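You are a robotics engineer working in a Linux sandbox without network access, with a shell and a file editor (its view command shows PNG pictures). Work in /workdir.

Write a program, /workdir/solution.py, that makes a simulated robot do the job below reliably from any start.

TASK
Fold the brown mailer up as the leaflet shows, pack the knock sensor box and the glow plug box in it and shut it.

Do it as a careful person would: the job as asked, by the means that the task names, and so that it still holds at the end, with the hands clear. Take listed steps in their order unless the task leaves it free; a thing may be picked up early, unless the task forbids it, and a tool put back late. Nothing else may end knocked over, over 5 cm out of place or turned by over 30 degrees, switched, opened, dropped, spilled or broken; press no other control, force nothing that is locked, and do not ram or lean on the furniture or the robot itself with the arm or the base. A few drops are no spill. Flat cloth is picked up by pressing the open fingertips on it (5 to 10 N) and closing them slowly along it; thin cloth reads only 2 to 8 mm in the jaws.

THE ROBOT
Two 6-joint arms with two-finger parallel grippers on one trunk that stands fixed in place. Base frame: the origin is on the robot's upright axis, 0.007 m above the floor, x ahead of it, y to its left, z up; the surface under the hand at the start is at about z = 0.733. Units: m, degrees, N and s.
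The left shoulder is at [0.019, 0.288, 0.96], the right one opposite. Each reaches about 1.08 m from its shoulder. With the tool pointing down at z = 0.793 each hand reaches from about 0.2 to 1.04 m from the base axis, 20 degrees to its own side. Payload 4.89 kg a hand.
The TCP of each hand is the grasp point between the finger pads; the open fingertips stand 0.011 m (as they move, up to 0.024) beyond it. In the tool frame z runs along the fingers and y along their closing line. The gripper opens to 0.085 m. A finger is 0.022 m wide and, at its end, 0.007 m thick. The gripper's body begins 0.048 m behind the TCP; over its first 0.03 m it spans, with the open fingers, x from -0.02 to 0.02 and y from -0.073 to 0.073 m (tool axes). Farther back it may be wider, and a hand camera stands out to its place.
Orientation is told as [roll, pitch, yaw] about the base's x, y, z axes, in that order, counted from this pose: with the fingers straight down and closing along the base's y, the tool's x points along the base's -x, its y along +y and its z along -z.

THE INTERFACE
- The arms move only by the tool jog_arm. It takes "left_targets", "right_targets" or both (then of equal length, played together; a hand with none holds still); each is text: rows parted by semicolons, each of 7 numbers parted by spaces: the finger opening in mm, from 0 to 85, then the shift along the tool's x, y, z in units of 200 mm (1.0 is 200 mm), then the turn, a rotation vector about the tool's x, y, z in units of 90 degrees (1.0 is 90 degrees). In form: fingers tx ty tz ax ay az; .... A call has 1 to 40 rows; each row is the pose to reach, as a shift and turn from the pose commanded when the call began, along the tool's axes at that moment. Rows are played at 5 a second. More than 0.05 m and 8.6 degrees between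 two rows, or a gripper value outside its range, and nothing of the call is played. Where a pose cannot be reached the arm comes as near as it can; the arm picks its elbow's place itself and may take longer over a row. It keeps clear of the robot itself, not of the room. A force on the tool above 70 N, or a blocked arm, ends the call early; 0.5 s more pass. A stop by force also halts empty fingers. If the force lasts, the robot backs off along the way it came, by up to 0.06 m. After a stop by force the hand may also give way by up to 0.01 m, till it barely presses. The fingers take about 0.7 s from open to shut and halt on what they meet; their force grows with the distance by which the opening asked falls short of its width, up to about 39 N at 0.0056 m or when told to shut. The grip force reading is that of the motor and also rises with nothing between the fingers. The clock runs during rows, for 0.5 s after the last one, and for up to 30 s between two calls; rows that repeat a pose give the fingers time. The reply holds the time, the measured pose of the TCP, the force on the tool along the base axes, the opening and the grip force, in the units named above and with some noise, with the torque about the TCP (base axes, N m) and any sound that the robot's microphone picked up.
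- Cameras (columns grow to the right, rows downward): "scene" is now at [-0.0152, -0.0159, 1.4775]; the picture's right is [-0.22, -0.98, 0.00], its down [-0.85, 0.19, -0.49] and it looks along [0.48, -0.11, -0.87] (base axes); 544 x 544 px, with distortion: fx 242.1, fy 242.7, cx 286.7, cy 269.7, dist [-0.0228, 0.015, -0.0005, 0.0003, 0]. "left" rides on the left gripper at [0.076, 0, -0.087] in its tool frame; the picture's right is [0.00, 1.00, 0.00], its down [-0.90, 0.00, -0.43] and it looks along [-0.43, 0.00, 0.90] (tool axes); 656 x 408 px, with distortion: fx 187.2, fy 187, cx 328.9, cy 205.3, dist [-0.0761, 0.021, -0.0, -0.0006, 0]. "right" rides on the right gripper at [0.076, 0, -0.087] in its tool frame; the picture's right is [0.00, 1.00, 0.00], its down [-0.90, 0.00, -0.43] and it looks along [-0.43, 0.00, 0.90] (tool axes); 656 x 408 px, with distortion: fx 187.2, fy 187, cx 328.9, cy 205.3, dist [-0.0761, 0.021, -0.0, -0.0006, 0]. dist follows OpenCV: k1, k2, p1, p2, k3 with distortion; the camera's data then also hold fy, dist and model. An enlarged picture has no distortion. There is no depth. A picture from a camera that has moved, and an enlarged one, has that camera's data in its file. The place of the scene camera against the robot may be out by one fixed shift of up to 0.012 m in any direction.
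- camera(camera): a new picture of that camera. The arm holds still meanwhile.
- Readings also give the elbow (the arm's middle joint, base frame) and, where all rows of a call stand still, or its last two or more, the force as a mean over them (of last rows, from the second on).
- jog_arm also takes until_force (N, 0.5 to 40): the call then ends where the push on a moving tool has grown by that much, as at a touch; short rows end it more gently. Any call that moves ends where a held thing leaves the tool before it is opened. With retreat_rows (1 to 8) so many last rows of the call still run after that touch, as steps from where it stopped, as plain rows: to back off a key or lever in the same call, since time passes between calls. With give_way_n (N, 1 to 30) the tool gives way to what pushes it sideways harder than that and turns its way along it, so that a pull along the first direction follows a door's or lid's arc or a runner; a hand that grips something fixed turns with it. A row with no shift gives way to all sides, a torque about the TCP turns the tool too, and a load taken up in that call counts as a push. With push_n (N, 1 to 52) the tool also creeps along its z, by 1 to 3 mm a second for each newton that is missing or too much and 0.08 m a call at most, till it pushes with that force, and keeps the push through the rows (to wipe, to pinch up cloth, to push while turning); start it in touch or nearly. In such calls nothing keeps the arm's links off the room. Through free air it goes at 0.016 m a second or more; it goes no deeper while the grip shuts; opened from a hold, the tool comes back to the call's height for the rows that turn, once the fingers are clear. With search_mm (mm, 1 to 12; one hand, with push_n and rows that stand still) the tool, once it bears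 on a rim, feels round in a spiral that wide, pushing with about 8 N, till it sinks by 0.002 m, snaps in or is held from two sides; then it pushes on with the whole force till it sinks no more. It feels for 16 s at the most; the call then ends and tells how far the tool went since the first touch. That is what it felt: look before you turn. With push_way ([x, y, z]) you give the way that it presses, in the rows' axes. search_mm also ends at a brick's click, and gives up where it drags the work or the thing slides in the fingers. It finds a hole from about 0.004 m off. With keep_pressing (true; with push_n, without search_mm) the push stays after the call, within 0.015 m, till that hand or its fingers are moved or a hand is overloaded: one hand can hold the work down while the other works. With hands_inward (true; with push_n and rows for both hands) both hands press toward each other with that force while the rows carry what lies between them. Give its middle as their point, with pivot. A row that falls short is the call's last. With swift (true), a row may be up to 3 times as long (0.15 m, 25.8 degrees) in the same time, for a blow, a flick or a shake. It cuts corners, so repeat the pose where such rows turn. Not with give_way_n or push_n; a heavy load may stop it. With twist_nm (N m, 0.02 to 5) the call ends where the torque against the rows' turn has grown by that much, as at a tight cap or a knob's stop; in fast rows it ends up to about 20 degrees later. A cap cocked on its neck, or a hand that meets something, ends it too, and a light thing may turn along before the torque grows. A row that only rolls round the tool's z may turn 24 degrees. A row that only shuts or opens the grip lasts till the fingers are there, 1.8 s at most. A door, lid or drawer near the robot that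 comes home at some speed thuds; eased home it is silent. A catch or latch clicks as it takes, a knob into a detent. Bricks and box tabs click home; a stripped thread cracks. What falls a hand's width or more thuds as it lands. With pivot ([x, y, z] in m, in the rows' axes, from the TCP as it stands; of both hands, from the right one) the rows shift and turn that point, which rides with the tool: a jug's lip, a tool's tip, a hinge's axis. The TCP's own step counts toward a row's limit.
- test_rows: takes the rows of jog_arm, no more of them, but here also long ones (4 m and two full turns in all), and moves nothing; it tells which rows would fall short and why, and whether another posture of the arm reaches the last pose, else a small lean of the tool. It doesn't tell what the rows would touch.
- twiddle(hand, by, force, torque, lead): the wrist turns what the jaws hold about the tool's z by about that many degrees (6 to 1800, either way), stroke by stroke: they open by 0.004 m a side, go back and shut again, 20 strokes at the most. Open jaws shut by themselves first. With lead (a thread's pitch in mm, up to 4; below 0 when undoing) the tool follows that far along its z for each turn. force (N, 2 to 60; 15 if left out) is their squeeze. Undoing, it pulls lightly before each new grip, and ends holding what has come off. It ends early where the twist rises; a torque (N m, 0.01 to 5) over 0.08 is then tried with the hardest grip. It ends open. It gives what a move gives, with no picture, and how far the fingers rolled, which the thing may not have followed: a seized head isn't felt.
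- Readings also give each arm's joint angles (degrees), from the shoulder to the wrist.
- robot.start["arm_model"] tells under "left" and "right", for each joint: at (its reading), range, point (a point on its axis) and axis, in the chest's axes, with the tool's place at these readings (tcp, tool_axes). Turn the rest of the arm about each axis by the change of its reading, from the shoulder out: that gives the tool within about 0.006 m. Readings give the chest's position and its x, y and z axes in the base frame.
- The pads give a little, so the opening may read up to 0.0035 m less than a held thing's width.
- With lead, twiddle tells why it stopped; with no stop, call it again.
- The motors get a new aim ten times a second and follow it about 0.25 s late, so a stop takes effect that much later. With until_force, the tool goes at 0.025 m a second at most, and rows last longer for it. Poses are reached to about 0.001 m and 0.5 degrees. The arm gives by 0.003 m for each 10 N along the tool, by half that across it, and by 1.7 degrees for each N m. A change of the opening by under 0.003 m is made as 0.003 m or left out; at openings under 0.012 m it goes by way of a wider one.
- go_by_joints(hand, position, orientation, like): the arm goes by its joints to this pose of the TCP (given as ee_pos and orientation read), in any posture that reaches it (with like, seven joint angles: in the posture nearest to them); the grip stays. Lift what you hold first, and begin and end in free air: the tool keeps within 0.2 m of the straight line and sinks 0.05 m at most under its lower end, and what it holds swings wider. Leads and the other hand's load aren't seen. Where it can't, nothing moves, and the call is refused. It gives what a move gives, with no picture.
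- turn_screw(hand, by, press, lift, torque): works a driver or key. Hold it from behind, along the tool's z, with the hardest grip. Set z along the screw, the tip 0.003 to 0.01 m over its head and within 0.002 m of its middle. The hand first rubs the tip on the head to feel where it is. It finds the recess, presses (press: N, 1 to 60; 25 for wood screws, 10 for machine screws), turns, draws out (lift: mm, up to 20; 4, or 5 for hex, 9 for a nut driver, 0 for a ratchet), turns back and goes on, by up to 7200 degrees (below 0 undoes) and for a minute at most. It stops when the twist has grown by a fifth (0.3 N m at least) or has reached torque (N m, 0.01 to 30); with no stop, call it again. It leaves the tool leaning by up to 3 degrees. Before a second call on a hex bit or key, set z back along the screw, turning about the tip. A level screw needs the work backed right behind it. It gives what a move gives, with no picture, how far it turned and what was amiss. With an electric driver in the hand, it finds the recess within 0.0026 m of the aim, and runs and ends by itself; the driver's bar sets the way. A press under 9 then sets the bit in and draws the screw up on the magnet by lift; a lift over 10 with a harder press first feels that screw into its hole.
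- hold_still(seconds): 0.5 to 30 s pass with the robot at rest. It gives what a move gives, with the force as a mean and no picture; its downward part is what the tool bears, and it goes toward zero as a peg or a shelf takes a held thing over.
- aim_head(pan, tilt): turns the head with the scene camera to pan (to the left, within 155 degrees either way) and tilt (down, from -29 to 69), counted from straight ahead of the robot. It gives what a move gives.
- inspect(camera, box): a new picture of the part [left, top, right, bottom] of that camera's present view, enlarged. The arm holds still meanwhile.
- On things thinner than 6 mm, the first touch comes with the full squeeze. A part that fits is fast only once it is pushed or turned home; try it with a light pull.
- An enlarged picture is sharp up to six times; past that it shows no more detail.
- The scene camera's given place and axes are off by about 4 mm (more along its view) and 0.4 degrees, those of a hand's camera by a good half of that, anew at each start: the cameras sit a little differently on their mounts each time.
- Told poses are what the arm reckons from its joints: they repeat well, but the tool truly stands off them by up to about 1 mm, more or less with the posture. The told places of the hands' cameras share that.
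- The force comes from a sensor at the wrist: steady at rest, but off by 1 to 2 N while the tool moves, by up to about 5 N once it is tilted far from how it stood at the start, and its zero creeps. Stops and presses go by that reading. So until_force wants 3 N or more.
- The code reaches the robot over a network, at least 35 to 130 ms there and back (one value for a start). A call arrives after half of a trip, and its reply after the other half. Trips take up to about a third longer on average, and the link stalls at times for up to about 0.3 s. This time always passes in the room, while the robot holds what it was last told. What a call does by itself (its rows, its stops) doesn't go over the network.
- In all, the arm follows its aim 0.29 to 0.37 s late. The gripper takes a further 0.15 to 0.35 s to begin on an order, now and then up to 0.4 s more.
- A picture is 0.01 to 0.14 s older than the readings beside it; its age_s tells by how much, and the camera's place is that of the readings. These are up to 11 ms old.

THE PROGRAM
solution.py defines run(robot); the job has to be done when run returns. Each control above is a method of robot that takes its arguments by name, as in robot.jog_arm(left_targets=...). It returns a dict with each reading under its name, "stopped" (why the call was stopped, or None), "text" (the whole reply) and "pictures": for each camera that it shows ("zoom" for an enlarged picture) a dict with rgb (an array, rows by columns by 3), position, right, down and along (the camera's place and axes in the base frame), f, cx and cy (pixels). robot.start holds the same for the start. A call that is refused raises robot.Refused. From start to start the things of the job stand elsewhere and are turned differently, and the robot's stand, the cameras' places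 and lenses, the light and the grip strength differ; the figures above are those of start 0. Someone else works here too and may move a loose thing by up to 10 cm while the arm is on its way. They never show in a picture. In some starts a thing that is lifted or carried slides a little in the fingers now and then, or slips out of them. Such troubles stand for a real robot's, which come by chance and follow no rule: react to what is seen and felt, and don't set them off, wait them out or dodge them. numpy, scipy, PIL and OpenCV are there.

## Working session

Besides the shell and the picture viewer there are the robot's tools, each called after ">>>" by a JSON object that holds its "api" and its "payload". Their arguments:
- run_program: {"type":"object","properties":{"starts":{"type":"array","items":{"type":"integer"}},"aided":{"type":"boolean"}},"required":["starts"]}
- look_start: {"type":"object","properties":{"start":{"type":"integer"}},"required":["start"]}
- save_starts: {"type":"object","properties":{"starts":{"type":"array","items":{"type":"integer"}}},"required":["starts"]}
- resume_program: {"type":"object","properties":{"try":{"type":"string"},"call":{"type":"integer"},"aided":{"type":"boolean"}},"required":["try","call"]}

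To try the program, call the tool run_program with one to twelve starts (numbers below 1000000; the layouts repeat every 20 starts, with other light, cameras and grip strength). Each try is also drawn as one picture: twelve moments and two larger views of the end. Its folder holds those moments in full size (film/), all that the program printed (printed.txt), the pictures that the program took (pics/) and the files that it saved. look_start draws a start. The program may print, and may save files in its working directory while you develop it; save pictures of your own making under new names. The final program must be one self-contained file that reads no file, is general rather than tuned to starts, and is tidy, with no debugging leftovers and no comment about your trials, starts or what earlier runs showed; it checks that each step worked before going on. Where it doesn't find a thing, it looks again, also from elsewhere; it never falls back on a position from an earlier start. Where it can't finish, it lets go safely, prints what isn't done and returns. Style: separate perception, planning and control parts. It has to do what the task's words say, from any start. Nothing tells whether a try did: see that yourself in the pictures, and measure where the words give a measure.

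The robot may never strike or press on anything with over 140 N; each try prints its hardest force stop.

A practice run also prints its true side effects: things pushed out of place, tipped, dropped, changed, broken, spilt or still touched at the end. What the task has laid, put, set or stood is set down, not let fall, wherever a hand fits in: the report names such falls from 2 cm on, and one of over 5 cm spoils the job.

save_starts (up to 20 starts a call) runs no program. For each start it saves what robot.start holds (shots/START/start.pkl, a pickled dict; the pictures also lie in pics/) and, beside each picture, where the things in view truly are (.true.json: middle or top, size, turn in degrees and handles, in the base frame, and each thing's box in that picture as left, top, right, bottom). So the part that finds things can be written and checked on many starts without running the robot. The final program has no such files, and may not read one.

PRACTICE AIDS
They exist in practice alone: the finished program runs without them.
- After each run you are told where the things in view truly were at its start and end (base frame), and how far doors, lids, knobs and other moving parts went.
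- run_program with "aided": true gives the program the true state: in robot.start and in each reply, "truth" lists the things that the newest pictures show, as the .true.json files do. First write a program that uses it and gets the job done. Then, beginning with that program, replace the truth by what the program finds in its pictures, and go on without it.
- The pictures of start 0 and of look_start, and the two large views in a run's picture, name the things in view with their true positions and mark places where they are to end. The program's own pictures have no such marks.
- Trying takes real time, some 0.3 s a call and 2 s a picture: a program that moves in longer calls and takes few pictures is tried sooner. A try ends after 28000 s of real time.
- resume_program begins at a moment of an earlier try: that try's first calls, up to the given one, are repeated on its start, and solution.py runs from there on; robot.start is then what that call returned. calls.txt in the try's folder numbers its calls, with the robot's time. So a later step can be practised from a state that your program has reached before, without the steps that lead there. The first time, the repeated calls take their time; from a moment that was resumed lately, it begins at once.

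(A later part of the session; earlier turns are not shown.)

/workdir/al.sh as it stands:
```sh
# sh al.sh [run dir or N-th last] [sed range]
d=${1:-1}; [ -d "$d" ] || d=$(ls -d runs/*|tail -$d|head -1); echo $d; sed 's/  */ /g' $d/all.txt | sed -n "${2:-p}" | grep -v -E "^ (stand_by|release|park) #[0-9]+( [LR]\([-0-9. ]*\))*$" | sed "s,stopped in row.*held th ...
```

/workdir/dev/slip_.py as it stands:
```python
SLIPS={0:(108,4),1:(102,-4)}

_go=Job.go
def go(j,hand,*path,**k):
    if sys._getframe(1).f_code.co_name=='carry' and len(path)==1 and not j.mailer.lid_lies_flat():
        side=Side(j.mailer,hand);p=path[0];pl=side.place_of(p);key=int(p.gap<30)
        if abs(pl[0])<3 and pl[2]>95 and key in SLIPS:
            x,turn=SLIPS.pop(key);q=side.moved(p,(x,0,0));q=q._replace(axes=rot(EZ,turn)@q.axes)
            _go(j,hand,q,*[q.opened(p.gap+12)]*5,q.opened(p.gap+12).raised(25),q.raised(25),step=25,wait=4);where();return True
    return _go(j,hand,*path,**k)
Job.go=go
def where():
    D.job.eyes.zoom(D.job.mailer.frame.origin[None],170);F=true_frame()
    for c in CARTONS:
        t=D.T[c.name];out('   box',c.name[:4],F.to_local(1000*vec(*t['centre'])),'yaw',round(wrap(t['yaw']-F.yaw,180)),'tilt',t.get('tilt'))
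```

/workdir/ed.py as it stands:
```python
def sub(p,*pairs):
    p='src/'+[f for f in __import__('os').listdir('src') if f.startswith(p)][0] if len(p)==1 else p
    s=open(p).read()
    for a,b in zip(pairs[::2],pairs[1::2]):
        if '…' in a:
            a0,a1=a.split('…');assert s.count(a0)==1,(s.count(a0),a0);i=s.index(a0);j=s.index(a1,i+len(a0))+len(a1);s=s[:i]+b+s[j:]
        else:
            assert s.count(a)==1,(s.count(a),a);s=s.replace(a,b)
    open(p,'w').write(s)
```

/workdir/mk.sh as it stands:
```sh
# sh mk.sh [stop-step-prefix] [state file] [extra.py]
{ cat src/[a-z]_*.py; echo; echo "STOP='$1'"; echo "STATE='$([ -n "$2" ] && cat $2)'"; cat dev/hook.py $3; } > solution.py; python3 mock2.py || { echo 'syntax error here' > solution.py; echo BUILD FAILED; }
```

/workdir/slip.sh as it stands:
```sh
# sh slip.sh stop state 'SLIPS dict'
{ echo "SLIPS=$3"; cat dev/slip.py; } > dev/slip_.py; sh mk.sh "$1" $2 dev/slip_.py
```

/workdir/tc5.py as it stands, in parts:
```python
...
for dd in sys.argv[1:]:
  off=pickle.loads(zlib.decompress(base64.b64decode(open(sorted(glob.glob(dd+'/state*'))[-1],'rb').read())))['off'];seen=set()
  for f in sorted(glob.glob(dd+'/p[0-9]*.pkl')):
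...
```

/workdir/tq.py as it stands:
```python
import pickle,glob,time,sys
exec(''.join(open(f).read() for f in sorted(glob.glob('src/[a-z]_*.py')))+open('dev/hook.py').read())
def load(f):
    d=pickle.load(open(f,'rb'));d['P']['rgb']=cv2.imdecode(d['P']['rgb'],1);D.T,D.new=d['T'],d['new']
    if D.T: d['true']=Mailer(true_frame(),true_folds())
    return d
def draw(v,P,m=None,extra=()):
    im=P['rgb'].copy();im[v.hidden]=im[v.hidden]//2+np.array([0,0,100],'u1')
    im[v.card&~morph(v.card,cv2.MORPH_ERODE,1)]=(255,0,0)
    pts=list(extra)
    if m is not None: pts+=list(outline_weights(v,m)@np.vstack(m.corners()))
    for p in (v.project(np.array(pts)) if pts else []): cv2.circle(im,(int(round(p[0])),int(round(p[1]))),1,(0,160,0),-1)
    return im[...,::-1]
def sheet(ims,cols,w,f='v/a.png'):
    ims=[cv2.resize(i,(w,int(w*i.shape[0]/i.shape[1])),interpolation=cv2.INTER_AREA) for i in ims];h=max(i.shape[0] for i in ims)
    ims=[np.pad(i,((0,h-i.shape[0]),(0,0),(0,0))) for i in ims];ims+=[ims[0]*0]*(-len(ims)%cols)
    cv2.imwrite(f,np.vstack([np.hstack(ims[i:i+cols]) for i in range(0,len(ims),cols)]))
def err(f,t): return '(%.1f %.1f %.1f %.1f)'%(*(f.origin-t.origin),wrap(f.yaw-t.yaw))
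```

```bash
cd /workdir && cat src/e_job.py | sed -n 330,610p
```

```text
        if frame and abs(tray.to_local(frame.origin)).max() > HALF_X + carton.length:
            return frame
        frame = locate_propped_carton(self.eyes.zoom(tray.origin[None], 160), carton, tray)
        if frame:
            return frame
        side = Side(self.mailer, "right")
        self.go("right", side.moved(side.in_berth(carton, 85), (60, 0, 150)), wait=1)
        if self.is_packed(carton, self.eyes.from_hand("right")):
            return None
        self.stand_by()
        return self.find_carton(carton)

    def pack(self, carton):
        self.unpacked = [each for each in self.unpacked if each != carton]
        for hand in HANDS:
            self.release(hand)
        self.look()
        frame = self.find_unpacked(carton)
        if not frame:
            return
        side = Side(self.mailer, hand_beside(self.mailer.frame, frame.origin))
        if frame.slope:
            grip, rising = side.round_propped_carton(carton, frame)
        else:
            grip, rising = self.aim_grip(side, carton, frame), 0
        self.carry(side, carton, grip, side.in_berth(carton, 0, rising))
        if not self.is_packed(carton, self.eyes.from_hand(side.worker)):
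            raise Trouble(f"the {carton.name} is not to be seen in the mailer")

    # ---- The front and back walls ----

    def lift_edge(self, side, edge):
        """Feels for a cut edge, in line with the holder, sets the fingers down beside it and carries it up."""
        hand, outward, holding = side.worker, edge.outward, self.arms.aim[side.holder]

        def finger(tip, push=(0, 0, 0)):
            return side.at(tip, edge.axes, 0, edge.finger_edge, push)

        def touch(*path):
            self.go(hand, *path, step=4, wait=2, limit=25)
            return side.place_of(self.arms.pose(hand), edge.finger_edge)

        along = np.cross(EZ, outward)
        end = edge.crease + edge.length * outward
        end += (side.place_of(self.arms.pose(side.holder)) - end) @ along * along
        on_top = finger(end - 12 * outward + CARD / 2 * EZ, -5 * EZ)
        self.go(hand, on_top.raised(75), on_top.raised(8), wait=1, limit=12)
        end[2] = np.clip(touch(on_top)[2] - CARD, -2, 2) + 0.9
        beside = finger(end + 6 * outward)
        self.go(hand, on_top.raised(8), beside.raised(10), step=10)
        end = touch(beside, beside, finger(end, -6 * outward))
        end[2] = touch(finger(end + 0.4 * outward), finger(end + 0.4 * outward - EZ, -7 * EZ))[2]
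        arc = side.edge_arc(edge, end - edge.length * outward)
        self.arms.move({hand: [*arc, arc[-1], arc[-1], side.moved(arc[-1], 30 * outward + 14 * EZ)],
                        side.holder: [holding._replace(push=5 * side.axes @ outward)] * (len(arc) - 3) + [holding]})

    def lift_front(self):
        self.lift_edge(self.hold("right", "for the front"), FRONT_EDGE)

    def fold_front(self):
        """Pushes the lifted front wall far over, so that it springs back to upright."""
        side = self.hold("right", "for the front")
        on_wall = side.on_front_wall
        before = side.moved(on_wall(0, 68), 20 * EZ)
        self.go(side.worker, before.raised(70), before, limit=15)
        self.go(side.worker, on_wall(60, 30), on_wall(80, 45), *map(on_wall, range(90, 141, 10)),
                on_wall(150, push=(0, 4, -11)), on_wall(166, push=(0, 3, -18)), step=12)
        self.arms.rest(SET_TIME)
        self.go(side.worker, *map(on_wall, range(150, 69, -20)), on_wall(70).raised(40), step=20)

    def hold_for_back(self):
        worker = "left" if beyond_reach("right", self.mailer.frame.to_base((0, 330, 0))) else "right"
        return self.hold(worker, "for the back")

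    def lift_tuck(self):
        self.lift_edge(self.hold_for_back(), TUCK_EDGE)

    def lift_back(self):
        """Raises the back wall and the lid by the tuck."""
        side = self.hold_for_back()
        hand, wall = side.worker, self.mailer.folds.get("back wall", 0)
        path = side.gather_edge(TUCK_EDGE, WALL + LID, wall, ACROSS)
        self.go(hand, path[0].raised(70), path[0], wait=1, limit=12)
        self.pinch(hand, *path[1:], side.round_tuck(wall, 90, 24), side.round_tuck(wall, 90))
        self.go(hand, *[side.round_tuck(angle, 90 + 0.4 * angle) for angle in np.linspace(wall, 100, 11)], step=20)
        self.check_pinch(hand)
        self.arms.rest(3)
        free = side.round_tuck(55, 95, 50)
        self.go(hand, *[side.round_tuck(angle, angle + 40) for angle in (85, 70, 55)], free, free, free,
                free.opened(85).drawn_back(60))

    def fold_back(self):
        """Over-bends the back wall by the wings of the lid, which meanwhile bends the other way."""
        side = self.hold_for_back()
        path = side.gather_wing()
        self.go(side.worker, path[0], wait=1)
        self.go(side.worker, *path[1:], step=20, wait=1)
        self.pinch(side.worker, path[-1].opened(0), step=20)

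        def grip_height(wall):
            return side.place_of(self.arms.pose(side.worker))[2] - CARD / 2 - WALL * sin(wall)

        def wing(hand, wall, lid, push=0, gap=0):
            return Side(self.mailer, hand).round_wing(height, wall, lid, push, gap)

        def bend(hands, *shapes, **options):
            self.arms.move({hand: [wing(hand, *shape) for shape in shapes] for hand in hands}, **options)

        height = grip_height(90)
        bend([side.worker], (92, -8, 8), (95, -16, 10), (100, -28, 12), (110, -38, 12), (120, -42, 12),
             step=8, turn=3, wait=2)
        self.check_pinch(side.worker)
        self.release(side.holder)
        astride = wing(side.holder, 120, -42, 0, 50)
        self.go(side.holder, astride.drawn_back(50), wait=1)
        self.pinch(side.holder, astride, wing(side.holder, 120, -42), step=20)
        bend(HANDS, (130, -48, 8), (140, -55, 9), (150, -63, 12), (160, -72, 18), step=8)
        for _ in range(3):
            # The wings may creep up between the fingers under this load.
            bend(HANDS, (166, -76, 22), step=8)
            self.arms.rest(SET_TIME / 3)
            height = grip_height(163)
        bend(HANDS, (150, -66, 3), (130, -52, 3), (112, -37, 2), step=20)
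        self.arms.move({hand: [wing(hand, 112, -37, 0, gap) for gap in (15, 40, 70, 85, 85)]
                        + [Side(self.mailer, hand).at((107, 75, 170), ACROSS, 85)] for hand in HANDS}, step=15)

    # ---- The ears and the side walls ----

    def fold_ear(self, hand, end):
        side = self.hold(hand, "between the walls")
        on_ear = partial(side.on_ear, end)
        behind = side.moved(on_ear(-56), 3 * end * EY)
        self.go(hand, side.moved(behind, (40, 0, 110)), side.moved(behind, (40, 0, 20)), behind, limit=14)
        for last in (0, 50, 100, 150):
            self.go(hand, *map(on_ear, range(last - 50, last + 1, 10)), step=10, wait=1, limit=16)
        self.arms.rest(SET_TIME - 1)
        self.go(hand, *map(on_ear, range(135, 59, -15)), side.moved(on_ear(60), (50, 0, 80)))

    def lift_inner(self, hand):
        self.lift_edge(self.hold(hand, "between the walls"), SIDE_EDGE)

    def lift_outer(self, hand):
        """Raises an outer wall by its inner wall."""
        side = self.hold(hand, "between the walls")
        grip, wall = side.round_inner_wall, self.mailer.folds.get(f"{hand} outer wall", 0)
        path = side.gather_edge(SIDE_EDGE, WALL + RIM / 2, wall, ALONG)
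        self.go(hand, path[0].raised(70), path[0], wait=1, limit=12)
        self.pinch(hand, *path[1:], grip(wall, 24), grip(wall))
        self.go(hand, *map(grip, np.linspace(wall, 90, 12)))
        self.check_pinch(hand)
        self.arms.rest(3)
        free = grip(45, 50)
        self.go(hand, grip(75), grip(60), grip(45), free, free, free, free.raised(50))

    def roll_side(self, hand):
        """Sweeps the inner wall over the ears, then presses the rim down till the tabs click into the base."""
        side = self.hold(hand, "between the walls")
        astride, seating = side.astride_side, side.seating_side
        if self.mailer.folds[f"{hand} inner wall"] < 50:
            self.go(hand, astride(190, 140), astride(190, 85), limit=12)
            self.go(hand, astride(140, 95), astride(100, 105), astride(70, 105), astride(52, 92), astride(42, 72),
                    astride(40, 52, 54), step=10, wait=1, limit=20)
        else:
            self.go(hand, astride(52, 140, 85), astride(52, 40, 85), limit=12)
            self.go(hand, astride(18, 34, 73), step=10, wait=1, limit=20)
        self.mailer = self.mailer.folded({f"{hand} outer wall": 51, f"{hand} rim": 30, f"{hand} inner wall": 75})
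        self.go(hand, astride(44, 36, 46), astride(60, 29, 30), astride(69, 28, 21), step=3, wait=1)
        self.go(hand, astride(69, 30, 21, 35), turn=6, wait=1)
        self.go(hand, seating(17, 0), seating(17, 38), step=3, wait=8)
        for gap in (8.5, 7.5, 9, 6.5, 8):
            self.go(hand, seating(17, 0), wait=3)
            self.go(hand, seating(gap, 0), wait=8)
            self.go(hand, seating(gap, 48), step=3, wait=5)
            if "click" in self.arms.heard:
                break
        self.go(hand, seating(14, 0), wait=2)
        self.go(hand, seating(14, 40), step=5, wait=3)
        self.go(hand, seating(14, -10), step=4)
        self.go(hand, *[astride(55, 22, 60, 35)] * 4, astride(55, 110, 60, 35))

    # ---- The lid ----

    def hold_tuck(self, worker):
        """Has the other hand hold the lid upright by its tuck; returns the poses for the worker."""
        holder = other(worker)
        if self.holds.get(holder) != "by the tuck":
            self.hold(holder, "on the rim")
            side = Side(self.mailer, worker)
            lid = min(99 - self.mailer.folds["tuck"], 85)
            path = side.gather_tuck(lid)
            self.go(holder, self.arms.aim[holder].raised(70), path[0].raised(100), path[0], limit=12)
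            self.pinch(holder, *path, step=15)
            self.go(holder, *[side.holding_tuck(slope, 90) for slope in np.linspace(lid, 90, 5)], wait=1)
            self.go(holder, self.arms.pose(holder)._replace(gap=0, push=-15 * EZ), wait=2)
            self.check_pinch(holder)
            self.holds[holder] = "by the tuck"
            self.mailer = self.mailer.folded({"lid": 0, "tuck": 0})
            self.release(worker)
        return Side(self.mailer, worker)

    def fold_wing(self, hand):
        side = self.hold_tuck(hand)
        on_wing = side.on_wing
        self.go(hand, side.moved(on_wing(-20), (60, 0, 0)), on_wing(-20), limit=12)
        for last in (30, 80, 130):
            self.go(hand, *map(on_wing, range(last - 40, last + 1, 10)), step=10, wait=1, limit=20)
        self.go(hand, *map(on_wing, (140, 150, 160)))
        self.arms.rest(SET_TIME)
        self.go(hand, *map(on_wing, range(150, 74, -15)), side.moved(on_wing(75), (70, 0, 30)))

    def fold_tuck(self):
        self.hold_tuck("left")
        self.hold("right", "on the rim")
        tuck = Side(self.mailer, "left").holding_tuck
        self.go("right", tuck(90, 90), tuck(80, 105), tuck(65, 115), tuck(50, 125), tuck(35, 140), step=12, turn=6)
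        self.check_pinch("right")
        self.arms.rest(3)
        self.go("right", tuck(50, 140), tuck(65, 140), tuck(80, 145), tuck(90, 148), step=12, turn=6, wait=2)
        free = tuck(80, 140, 70)
        self.go("right", tuck(80, 140), free, free, free, free.drawn_back(70))
        del self.holds["right"]

    def tip_lid(self, side):
        """Pushes the lid forward from behind, till it stays half shut."""
        hand = side.worker
        self.go(hand, *[side.at(tip, ACROSS) for tip in ((200, 60, 260), (0, 140, 260), (0, 140, 145))], limit=12)
        self.go(hand, *[side.on_lid(opening, 27) for opening in range(90, 19, -10)], step=12, limit=25)
        self.arms.rest(3)
        back = [side.on_lid(opening, 27) for opening in range(30, 61, 10)]
        self.go(hand, *back, back[-1].raised(45), step=15)
        self.mailer = self.mailer.folded({"lid": 42})

    def tuck_in(self, side):
        """Leads the tuck in behind the front wall and presses the lid home."""
        hand, above = side.worker, side.astride_tuck(50, 45)
        self.go(hand, above.raised(55), above.raised(55), above.raised(15), step=15, wait=1)
        self.go(hand, side.astride_tuck(50, 50), side.astride_tuck(44, 58), step=5, wait=1, limit=12)
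        self.go(hand, *[side.astride_tuck(42, tuck) for tuck in (60, 70, 80, 90, 100, 108)], step=4, wait=3)
        self.go(hand, *[side.astride_tuck(opening, 108) for opening in (36, 30, 25)], step=4, wait=2, limit=25)
        self.go(hand, side.on_lid(25, 42, -15, 70), side.on_lid(22, 35, 0, 70), step=4, wait=1)
        self.go(hand, *[side.on_lid(opening, 30, 0, 70) for opening in (15, 8, 3)], step=4, wait=1, limit=25)
        home = side.on_lid(0, 30, 0, 70)
        self.go(hand, home._replace(push=-8 * EZ), step=2, wait=2)
        self.arms.rest(SET_TIME)
        self.go(hand, home.raised(5), home.raised(100), step=15)
        self.mailer = self.mailer.folded({"lid": 90, "tuck": 90, "left wing": 90, "right wing": 90})

    def shut_lid(self):
        hand = nearer_hand(self.mailer.frame.origin)
        self.release(hand)
        side = self.hold(hand, "on the rim")
        self.tip_lid(side)
        self.tuck_in(side)
        self.release(side.holder)
        self.go(hand, side.at((190, 0, 130), leaning(30, 0)), wait=2)
        view = self.eyes.from_hand(hand)
        seen, _ = fit_mailer(view, scan_folds(view, self.mailer, {"lid": 42, "tuck": 58}), {"lid": 15, "tuck": 15})
        self.mailer = self.mailer.folded(seen.folds)
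        if seen.folds["lid"] < 79:
            raise Trouble("the lid stands open")


def run(robot):
    job = Job(robot)
    steps = list(job.steps())
    try:
        while steps:
            job.carry_out(steps[0])
            del steps[0]
        print("The mailer is folded, packed and shut.")
    except Trouble as trouble:
        print(f"Stopped: {trouble}. Not done: {'; '.join(step.what for step in steps)}.")
    try:
        job.let_go()
        job.park()
    except Trouble as trouble:
        print(f"The hands are not parked: {trouble}.")
```

```bash
cd /workdir && sed -i "s#sorted(glob.glob(dd+'/state\*'))\[-1\]#(sorted(glob.glob(dd+'/state*')) or ['runs/056_start83/state245'])[-1]#" tc5.py && python3 tc5.py runs/062_start83 runs/063_start83 runs/064_start83 runs/065_start83 runs/066_start83; sed -n 235,345p src/b_perception.py
```

```text
063_start83/p266.pkl 0 true [58. 15. 45.] 58 fit [54. 15. 42.] 58 0.60 flat 0.47 down 0.42 0.3s pdown 0.50
063_start83/p281.pkl 0 true [ 5. 18. 13.] 0 fit [34. 15. 37.] 42 0.17 flat 0.65 down 0.43 0.4s pdown 0.20
063_start83/p296.pkl 1 true [-60. -26.  54.] 56 fit [-58. -27.  52.] -58 0.64 flat 0.61 down 0.53 0.4s pdown 0.56
063_start83/p316.pkl 1 true [ -5. -23.  15.] 0 fit [-40. -21.  44.] 42 0.19 flat 0.64 down 0.43 0.5s pdown 0.17
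064_start83/p266.pkl 0 true [158.  78.  10.] 180 fit [136.  51.  37.] -42 0.23 flat 0.61 down 0.87 0.3s pdown 0.32
065_start83/p266.pkl 0 true [149.  15. 106.] 12 fit [136.  42.  37.] -42 0.24 flat 0.61 down 0.86 0.3s pdown 0.34
065_start83/p291.pkl 0 true [137.   1.   9.] 180 fit [136.  -9.  37.] 42 0.39 flat 0.61 down 0.86 0.3s pdown 0.49
066_start83/p266.pkl 0 true [162.  82.  10.] 180 fit [136.  54.  37.] -42 0.22 flat 0.61 down 0.87 0.3s pdown 0.30
066_start83/p311.pkl 0 true [ 1. 15. 13.] 180 fit [-34.  -0.  37.] -42 0.21 flat 0.72 down 0.83 0.3s pdown 0.29
066_start83/p329.pkl 1 true [-110.  -10.   55.] 86 fit [-107.  -21.   54.] 66 0.53 flat 0.48 down 0.59 0.4s pdown 0.41

    def misses(change, weights):
        return sample(distance, view.project(weights @ np.vstack(changed(change).corners())))

    def residuals(change, weights, tolerance):
        miss = misses(change, weights)
        return np.r_[np.sign(miss) * np.sqrt(np.log1p((miss / tolerance) ** 2)), 1.5 * change]

    best = np.zeros(len(spread))
    for tolerance in (8, 4, 2, 1.5, 1.5):
        weights = outline_weights(view, changed(best))
        if len(weights) < 40:
            return mailer, 0.0
        best = least_squares(residuals, best, args=(weights, tolerance), max_nfev=12, ftol=1e-4).x
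    return changed(best), float(np.mean(abs(misses(best, weights)) < 2.5))


def ink_patches(view, carton, z):
    """The patches of a box's colour and about its size, each with the place at the level z below it."""
    hue, saturation, value = cv2.split(cv2.cvtColor(view.colour, cv2.COLOR_RGB2HSV))
    ink = (abs(wrap(hue - carton.hue)) < 18) & (saturation > 0.17) & (saturation * value > 0.08)
    pixel_size = view.pixel_size(view.ground(vec(*view.shape[::-1]) / 2, z))
    for group in patches(morph(ink, cv2.MORPH_CLOSE, 0.3 * carton.width / pixel_size), 15):
        patch = morph(ink & group, cv2.MORPH_CLOSE, 0.5 + 0.08 * carton.width / pixel_size)
        near = view.ground(np.argwhere(patch).mean(0)[::-1], z + 0.8 * carton.height) - 0.8 * carton.height * EZ
        area = patch.sum() * view.pixel_size(near) ** 2 / (carton.length * carton.width)
        if 0.08 < area < 1.6 and 150 < near[0] < 1050 and abs(near[1]) < 650:
            yield patch, near


def ink_pattern(view, carton, frame):
    """Where a box would show its colour: on a band of its face and of each side, on its ends and its underside."""
    x, y, z = carton.length / 2, carton.width / 2, carton.height
    top_band, side_band = ((-y, y), (0, 0.55 * z)) if carton.face_down else ((-0.1 * y, y), (0.45 * z, z))
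    faces = [prism(rectangle(-x, x, *top_band), z, z)]
    eye = frame.to_local(view.position)
    for s in (-1, 1):
        if s * eye[0] > x:
            faces.append(prism([(s * x, -y), (s * x, y)], 0, z))
        if s * eye[1] > y:
            faces.append(prism([(-x, s * y), (x, s * y)], *side_band))
    return fill_hulls(view.shape, [view.project(frame.to_base(face)) for face in faces])


def ink_overlap(view, carton, patch, frame):
    pattern = ink_pattern(view, carton, frame)
    return np.count_nonzero(pattern & patch) / np.count_nonzero(pattern | patch)


def right_way_round(view, carton, patch, frames):
    """Of these frames, the one that suits a patch of ink and the lettered white band beside it; and its overlap."""
    def merit(frame):
        x, y, z = 0.45 * carton.length, carton.width / 2, carton.height
        corners = frame.to_base(prism(rectangle(-x, x, -0.85 * y, -0.35 * y), z, z))
        white_band = fill_hulls(view.shape, [view.project(corners)])
        lettering = np.count_nonzero(white_band & (contrast(view.colour) > 0.1)) / max(white_band.sum(), 1)
        return ink_overlap(view, carton, patch, frame) + 0.3 * lettering

    best = max(frames, key=merit)
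    return best, ink_overlap(view, carton, patch, best)


def fit_carton(view, carton, patch, near):
    """The frame (X along the box) of the lying box that best suits a patch of ink, and its overlap."""
    def placed(change):
        return Frame(near + (*change[:2], 0), change[2])

    def misfit(change):
        return -ink_overlap(view, carton, patch, placed(change))

    turn = min(range(0, 180, 10), key=lambda yaw: misfit((0, 0, yaw)) + misfit((0, 0, yaw + 180)))
    fits = [minimize(misfit, start, method="Nelder-Mead", options={
        "initial_simplex": start + 6 * np.eye(4, 3), "xatol": 0.2, "fatol": 0.003})
        for start in (vec(0, 0, turn), vec(0, 0, turn + 180))]
    return right_way_round(view, carton, patch, [placed(fit.x) for fit in fits])


def fit_propped_carton(view, carton, patch, tray, wall):
    """The same for a box that leans on the left (wall -1) or right (wall 1) wall, from inside or outside."""
    def frames(way):
        for rising, y, slope in product((-1, 1), range(-54, 55, 3), range(42, 91, 8)):
            rim = tray.to_base((wall * EAR_X - 5 * rising, y, TOP + CARD / 2))
            yield carton.propped(rim, tray.yaw + bearing(way, 0), way * rising * slope)

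    overlap = partial(ink_overlap, view, carton, patch)
    return right_way_round(view, carton, patch, [max(frames(way), key=overlap) for way in (-1, 1)])


def locate_carton(view, carton, near, within=125):
    """The frame of a box that lies in plain view near this place, or None."""
    fits = [fit_carton(view, carton._replace(face_down=face_down), patch, place)
            for patch, place in ink_patches(view, carton, near[2]) if np.linalg.norm(place - near) < within
            for face_down in (False, True)]
    whole = [(frame, overlap) for frame, overlap in fits if view.shows(carton.corners(frame)).all()]
    frame, overlap = max(whole, key=lambda entry: entry[1], default=(None, 0))
    return frame if overlap > 0.7 else None


def locate_propped_carton(view, carton, tray):
    """The frame of a box that leans on a side wall of the mailer, which has the frame tray, or None."""
    fits = []
    for patch, place in ink_patches(view, carton, tray.origin[2]):
        fits += [fit_carton(view, carton._replace(face_down=face_down), patch, place) for face_down in (False, True)]
        fits.append(fit_propped_carton(view, carton, patch, tray, np.sign(tray.to_local(place)[0])))
    frame, overlap = max(fits, key=lambda entry: entry[1], default=(None, 0))
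    return frame if overlap > 0.42 and frame.slope else None


class Bench:
    """How far each place is from the bench's edge (inside) and from other things on it (room)."""
```

```bash
cd /workdir && python3 - <<'E'
from ed import sub
sub('b', '''    frame, overlap = max(fits, key=lambda entry: entry[1], default=(None, 0))
    return frame if overlap > 0.42 and frame.slope else None''', '''    good = [(frame, overlap) for frame, overlap in fits if overlap > (0.47 if frame.slope else 0.62)]
    frame, _ = max(good, key=lambda entry: entry[1], default=(None, 0))
    return frame if frame and frame.slope else None''')
E
ls runs/066_start83 | grep state; cat dev/slip.py; sh al.sh runs/066_start83 | tail -30
```

```text
state246
state311

_go=Job.go
def go(j,hand,*path,**k):
    if sys._getframe(1).f_code.co_name=='carry' and len(path)==1 and not j.mailer.lid_lies_flat():
        side=Side(j.mailer,hand);p=path[0];pl=side.place_of(p);key=int(p.gap<30)
        if abs(pl[0])<3 and pl[2]>95 and key in SLIPS:
            x,turn=SLIPS.pop(key);q=side.moved(p,(x,0,0));q=q._replace(axes=rot(EZ,turn)@q.axes)
            _go(j,hand,q,*[q.opened(p.gap+12)]*5,q.opened(p.gap+12).raised(25),q.raised(25),step=25,wait=4);where();return True
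    return _go(j,hand,*path,**k)
Job.go=go
def where():
    D.job.eyes.zoom(D.job.mailer.frame.origin[None],170);F=true_frame()
    for c in CARTONS:
        t=D.T[c.name];out('   box',c.name[:4],F.to_local(1000*vec(*t['centre'])),'yaw',round(wrap(t['yaw']-F.yaw,180)),'tilt',t.get('tilt'))
 carton #408 head None
 find_carton #409 L(-261 -7 190.8)
 carton #410 hand None
 find_carton #411 R(258 -33 191.1)
 carton #412 hand None
!!#412 Trying to pack the glow plug box: the glow plug box is not to be seen.
 look #413 q0.93 (-0.3 0.3 0.1|-0.3)
 look #414 q0.93 (-0.4 0.3 0.1|-0.3)
 carton #416 head None
 carton #417 head None
 carton #418 head None
 find_unpacked #420 R(59 -23 176.1)
 carton #424 head None
 carton #425 head None
 carton #426 head None
 find_carton #427
 carton #429 head None
 carton #430 head None
 carton #431 head None
 find_carton #432
 carton #434 head None
 carton #435 head None
 carton #436 head None
 find_carton #437 L(-261 -7 190.6)F(0 2 -0)
 carton #438 hand None
 find_carton #439 R(258 -33 191.3)
 carton #440 hand None
!!#440 Trying to pack the glow plug box: the glow plug box is not to be seen.
 look #441 q0.93 (-0.4 0.3 0.1|-0.3)
!!#441 Stopped: 5 tries to pack the glow plug box failed. Not done: pack the glow plug box; fold the right wing in; fold the left wing in; fold the tuck; shut the lid.
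```

```bash
cd /workdir && python3 - <<'E'
from ed import sub
sub('b', '0.47 if frame.slope else 0.62', '0.47 if frame.slope else 0.7')
E
sh slip.sh "fold the right wing" runs/066_start83/state311 '{1:(102,-4)}'
```

```text
lay the blank square 1.5s
The mailer is folded, packed and shut.
mock 600
```

>>> {"api": "resume_program", "payload": {"try": "066_start83", "call": 311, "aided": true}}

```text
start 83: the program ran to its end; ended at 675 s after 36 calls; force stops 0; side effects: none; picture: runs/067_start83/film.png
truly, at the start (base frame, m): brown mailer middle [0.533, 0.097, 0.744], turned -52.0 degrees; knock sensor box middle [0.542, -0.254, 0.751], turned -136.0 degrees; brown mailer inside top [0.536, 0.1, 0.745], turned -52.0 degrees; glow plug box middle [0.482, 0.349, 0.753], turned 38.0 degrees; brown mailer left lid wing middle [0.609, 0.284, 0.744], turned to 0.0 degrees (shut 90.0, open 0.0); brown mailer left back ear middle [0.534, 0.237, 0.744], turned to 0.0 degrees (shut 90.0, open 0.0); brown mailer left inner wall middle [0.417, 0.246, 0.744], turned to 0.0 degrees (shut 90.0, open 0.0); brown mailer left wall top middle [0.438, 0.219, 0.744], turned to 0.0 degrees (shut 90.0, open 0.0); brown mailer left outer wall middle [0.459, 0.192, 0.744], turned to -0.0 degrees (shut 90.0, open 0.0); brown mailer lid middle [0.67, 0.205, 0.744], turned to -0.0 degrees (shut 90.0, open 0.0); caliper pad middle [0.649, -0.373, 0.79], turned 93.0 degrees; caliper pad middle [0.585, -0.376, 0.79], turned -87.0 degrees; brown mailer back wall middle [0.602, 0.152, 0.744], turned to -0.0 degrees (shut 90.0, open 0.0); brown mailer tuck flap middle [0.736, 0.256, 0.744], turned to -0.0 degrees (shut 90.0, open 0.0); pad holder middle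 [0.617, -0.375, 0.754], turned -87.0 degrees; brown mailer right inner wall middle [0.649, -0.052, 0.744], turned to 0.0 degrees (shut 90.0, open 0.0)
truly, at the end (base frame, m): brown mailer middle [0.515, 0.099, 0.744], turned -87.0 degrees; knock sensor box middle [0.53, 0.098, 0.754], turned 94.0 degrees; brown mailer inside top [0.519, 0.099, 0.745], turned -87.0 degrees; glow plug box middle [0.491, 0.097, 0.756], turned -86.0 degrees; brown mailer left lid wing middle [0.601, 0.203, 0.85], turned to 0.0 degrees (shut 90.0, open 0.0); brown mailer right lid wing middle [0.612, 0.003, 0.85], turned to -0.3 degrees (shut 90.0, open 0.0); brown mailer right wall top middle [0.519, 0.013, 0.807], turned to 92.1 degrees (shut 90.0, open 0.0); brown mailer left wall top middle [0.51, 0.184, 0.807], turned to 90.8 degrees (shut 90.0, open 0.0); brown mailer right outer wall middle [0.519, 0.01, 0.776], turned to 89.6 degrees (shut 90.0, open 0.0); brown mailer left outer wall middle [0.51, 0.187, 0.776], turned to 89.6 degrees (shut 90.0, open 0.0); brown mailer right front ear middle [0.487, 0.012, 0.774], turned to 89.5 degrees (shut 90.0, open 0.0); brown mailer right inner wall middle [0.519, 0.017, 0.776], turned to 87.2 degrees (shut 90.0, open 0.0); brown mailer left inner wall middle [0.511, 0.18, 0.776], turned to 88.5 degrees (shut 90.0, open 0.0); brown mailer left back ear middle [0.542, 0.185, 0.774], turned to 89.5 degrees (shut 90.0, open 0.0); caliper pad middle [0.585, -0.376, 0.79], turned -87.0 degrees; brown mailer tuck flap middle [0.639, 0.105, 0.92], turned to 41.7 degrees (shut 90.0, open 0.0)
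truly, parts that move: brown mailer left lid wing turns from 90 (shut) to 0 (open) degrees: 0 at the start, 0 to 0 on the way, 0 at the end; brown mailer left back ear turns from 90 (shut) to 0 (open) degrees: 0 at the start, 0 to 89.5 on the way, 89.5 at the end; brown mailer left inner wall turns from 90 (shut) to 0 (open) degrees: 0 at the start, 0 to 88.5 on the way, 88.5 at the end; brown mailer left wall top turns from 90 (shut) to 0 (open) degrees: 0 at the start, 0 to 90.8 on the way, 90.8 at the end; brown mailer left outer wall turns from 90 (shut) to 0 (open) degrees: -0 at the start, -0 to 89.6 on the way, 89.6 at the end; brown mailer lid turns from 90 (shut) to 0 (open) degrees: -0 at the start, -38.3 to -0 on the way, -38.3 at the end; brown mailer back wall turns from 90 (shut) to 0 (open) degrees: -0 at the start, -0 to 89.4 on the way, 89.4 at the end; brown mailer tuck flap turns from 90 (shut) to 0 (open) degrees: -0 at the start, -0 to 41.7 on the way, 41.7 at the end
Trying to pack the glow plug box: the glow plug box slipped out.
```

```bash
cd /workdir; sh al.sh 1 | tail -40; cat shw.py
```

```text
runs/067_start83
> pack the glow plug box
 look #313 q0.94 (-0.3 0.2 0.1|-0.3)
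 carton #315 head ([1.7, 0.3], 0)
 sight #316 L(-293 -31 123.6)g49.1 R(258 -32 190.5) bw=89 fw=90 lbe=90 lfe=90 liw=88 low=90 lr=91 l=-38 rbe=90 rfe=90 riw=87 row=90 rr=92 t=42 x=515 y=99 yaw=-87
 carton #317 hand None
 carton #318 head ([1.8, 0.4], 0)
 pick #319 L(-293 -31 33.6)g49.1
 pick #320 L(-293 -31 13.1)g49.1
 pick #321 L(-293 -31 10.1)g23.5
 carry #322 L(-293 -31 38.3)g23.5
 carry #323 L(-225 -32 41.9)g23.5
 carry #324 L(-225 -22 41.7)g23.5
 carry #325 L(-152 -22 100.9)g23.5
 carry #326 L(-103 -22 125.4)g21.2
 box knoc [ 1.4 15.4 12. ] yaw 1 tilt 180
 box glow [-111.6 -21.1 50. ] yaw -1 tilt 58
!!#327 Trying to pack the glow plug box: the glow plug box slipped out.
 let_go #328 L(-103 -17 198.1)g46.4
 look #330 q0.91 (-0.6 0.4 0.1|-0.3)
 look #331 q0.91 (-0.7 0.4 0.1|-0.4)
 carton #333 head None
 carton #334 head None
 carton #335 head None
 pick #337 L(-113 -23 87.6)g41.6
 pick #338 L(-102 -23 71.5)g41.6
 pick #339 L(-101 -23 70.2)g23.9
 carry #340 L(-101 -23 145.7)g23.9
 carry #341 L(22 -23 126.8)g23.9
 carry #342 L(21 -23 50.6)g23.9
 set_down #343 L(22 -23 27.3)g23.9F(1 1 2)
 set_down #344 L(21 -24 136.6)g29.2
 look #347 q0.94 (-0.4 0.4 0.1|-0.3)
#312 pack glow plug box t675 q0.94 (-0.4 0.4 0.1|-0.3)
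from tq import *
dd=sorted(glob.glob('runs/*'))[-1] if len(sys.argv)<3 else sys.argv[2];ims=[]
for f in sorted(glob.glob(dd+'/p[0-9]*.pkl')):
    d=load(f)
    if sys.argv[1]=='hand' and d['cam']=='scene' or sys.argv[1]!='hand' and f[-7:-4] not in sys.argv[1]: continue
    im=d['P']['rgb'][...,::-1].copy();cv2.putText(im,f[-7:-4],(10,40),0,1.2,(0,0,255),2);ims.append(im)
sheet(ims,3,480)
```

```bash
cd /workdir; sed -n 322,334p runs/066_start83/calls.txt | cut -c1-100; sh slip.sh "fold the right wing" runs/066_start83/state311 '{}'
```

```text
322 636.4 s jog_arm
323 639.7 s jog_arm
324 641.3 s jog_arm
325 645.4 s jog_arm
326 645.4 s inspect
327 648.0 s jog_arm
328 651.5 s jog_arm
329 651.5 s inspect
330 651.9 s inspect
331 652.2 s inspect
332 652.4 s inspect
333 652.5 s inspect
334 652.7 s inspect
The mailer is folded, packed and shut.
mock 600
```

>>> {"api": "resume_program", "payload": {"try": "066_start83", "call": 328, "aided": true}}

```text
start 83: the program ran to its end; ended at 675 s after 18 calls; force stops 0; side effects: none; picture: runs/068_start83/film.png
truly, at the start (base frame, m): brown mailer middle [0.533, 0.097, 0.744], turned -52.0 degrees; knock sensor box middle [0.542, -0.254, 0.751], turned -136.0 degrees; brown mailer inside top [0.536, 0.1, 0.745], turned -52.0 degrees; glow plug box middle [0.482, 0.349, 0.753], turned 38.0 degrees; brown mailer left lid wing middle [0.609, 0.284, 0.744], turned to 0.0 degrees (shut 90.0, open 0.0); brown mailer left back ear middle [0.534, 0.237, 0.744], turned to 0.0 degrees (shut 90.0, open 0.0); brown mailer left inner wall middle [0.417, 0.246, 0.744], turned to 0.0 degrees (shut 90.0, open 0.0); brown mailer left wall top middle [0.438, 0.219, 0.744], turned to 0.0 degrees (shut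 90.0, open 0.0); brown mailer left outer wall middle [0.459, 0.192, 0.744], turned to -0.0 degrees (shut 90.0, open 0.0); brown mailer lid middle [0.67, 0.205, 0.744], turned to -0.0 degrees (shut 90.0, open 0.0); caliper pad middle [0.649, -0.373, 0.79], turned 93.0 degrees; caliper pad middle [0.585, -0.376, 0.79], turned -87.0 degrees; brown mailer back wall middle [0.602, 0.152, 0.744], turned to -0.0 degrees (shut 90.0, open 0.0); brown mailer tuck flap middle [0.736, 0.256, 0.744], turned to -0.0 degrees (shut 90.0, open 0.0); pad holder middle [0.617, -0.375, 0.754], turned -87.0 degrees; brown mailer right inner wall middle [0.649, -0.052, 0.744], turned to 0.0 degrees (shut 90.0, open 0.0)
truly, at the end (base frame, m): brown mailer middle [0.515, 0.098, 0.744], turned -87.0 degrees; knock sensor box middle [0.53, 0.098, 0.754], turned 94.0 degrees; brown mailer inside top [0.519, 0.099, 0.745], turned -87.0 degrees; glow plug box middle [0.491, 0.099, 0.756], turned -85.0 degrees; brown mailer left lid wing middle [0.602, 0.203, 0.85], turned to 0.0 degrees (shut 90.0, open 0.0); brown mailer right lid wing middle [0.612, 0.003, 0.85], turned to -0.3 degrees (shut 90.0, open 0.0); brown mailer right wall top middle [0.519, 0.013, 0.807], turned to 92.1 degrees (shut 90.0, open 0.0); brown mailer left wall top middle [0.511, 0.184, 0.807], turned to 90.8 degrees (shut 90.0, open 0.0); brown mailer right outer wall middle [0.519, 0.01, 0.776], turned to 89.6 degrees (shut 90.0, open 0.0); brown mailer left outer wall middle [0.51, 0.187, 0.776], turned to 89.6 degrees (shut 90.0, open 0.0); brown mailer right front ear middle [0.487, 0.012, 0.774], turned to 89.5 degrees (shut 90.0, open 0.0); brown mailer right inner wall middle [0.519, 0.017, 0.776], turned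 to 87.2 degrees (shut 90.0, open 0.0); brown mailer left inner wall middle [0.511, 0.18, 0.776], turned to 88.5 degrees (shut 90.0, open 0.0); brown mailer left back ear middle [0.542, 0.185, 0.774], turned to 89.5 degrees (shut 90.0, open 0.0); brown mailer right back ear middle [0.551, 0.015, 0.774], turned to 89.5 degrees (shut 90.0, open 0.0); caliper pad middle [0.585, -0.376, 0.79], turned -87.0 degrees
truly, parts that move: brown mailer left lid wing turns from 90 (shut) to 0 (open) degrees: 0 at the start, 0 to 0 on the way, 0 at the end; brown mailer left back ear turns from 90 (shut) to 0 (open) degrees: 0 at the start, 0 to 89.5 on the way, 89.5 at the end; brown mailer left inner wall turns from 90 (shut) to 0 (open) degrees: 0 at the start, 0 to 88.5 on the way, 88.5 at the end; brown mailer left wall top turns from 90 (shut) to 0 (open) degrees: 0 at the start, 0 to 90.8 on the way, 90.8 at the end; brown mailer left outer wall turns from 90 (shut) to 0 (open) degrees: -0 at the start, -0 to 89.6 on the way, 89.6 at the end; brown mailer lid turns from 90 (shut) to 0 (open) degrees: -0 at the start, -38.3 to -0 on the way, -38.3 at the end; brown mailer back wall turns from 90 (shut) to 0 (open) degrees: -0 at the start, -0 to 89.4 on the way, 89.4 at the end; brown mailer tuck flap turns from 90 (shut) to 0 (open) degrees: -0 at the start, -0 to 41.7 on the way, 41.7 at the end
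```

```bash
cd /workdir && sh al.sh 1 | tail -40
```

```text
runs/068_start83
> pack the glow plug box
 look #313 q0.91 (-0.5 -0.1 0.1|-0.3)
 carton #315 head None
 carton #316 head None
 carton #317 head None
 pick #319 L(-114 -21 89.2)g41.6 R(258 -33 190.2) bw=89 fw=90 lbe=90 lfe=90 liw=88 low=90 lr=91 l=-38 rbe=90 rfe=90 riw=87 row=90 rr=92 t=42 x=515 y=99 yaw=-87
 pick #320 L(-103 -21 72.9)g41.6
 pick #321 L(-102 -21 71.4)g23.9
 carry #322 L(-101 -20 145.7)g23.9
 carry #323 L(22 -23 126.2)g23.9
 carry #324 L(21 -22 51.1)g23.9
 set_down #325 L(21 -23 26.4)g23.9
 set_down #326 L(21 -23 136.7)g29.2
 look #329 q0.94 (-0.6 0.5 0.1|-0.3)
#312 pack glow plug box t675 q0.94 (-0.6 0.5 0.1|-0.3)
```

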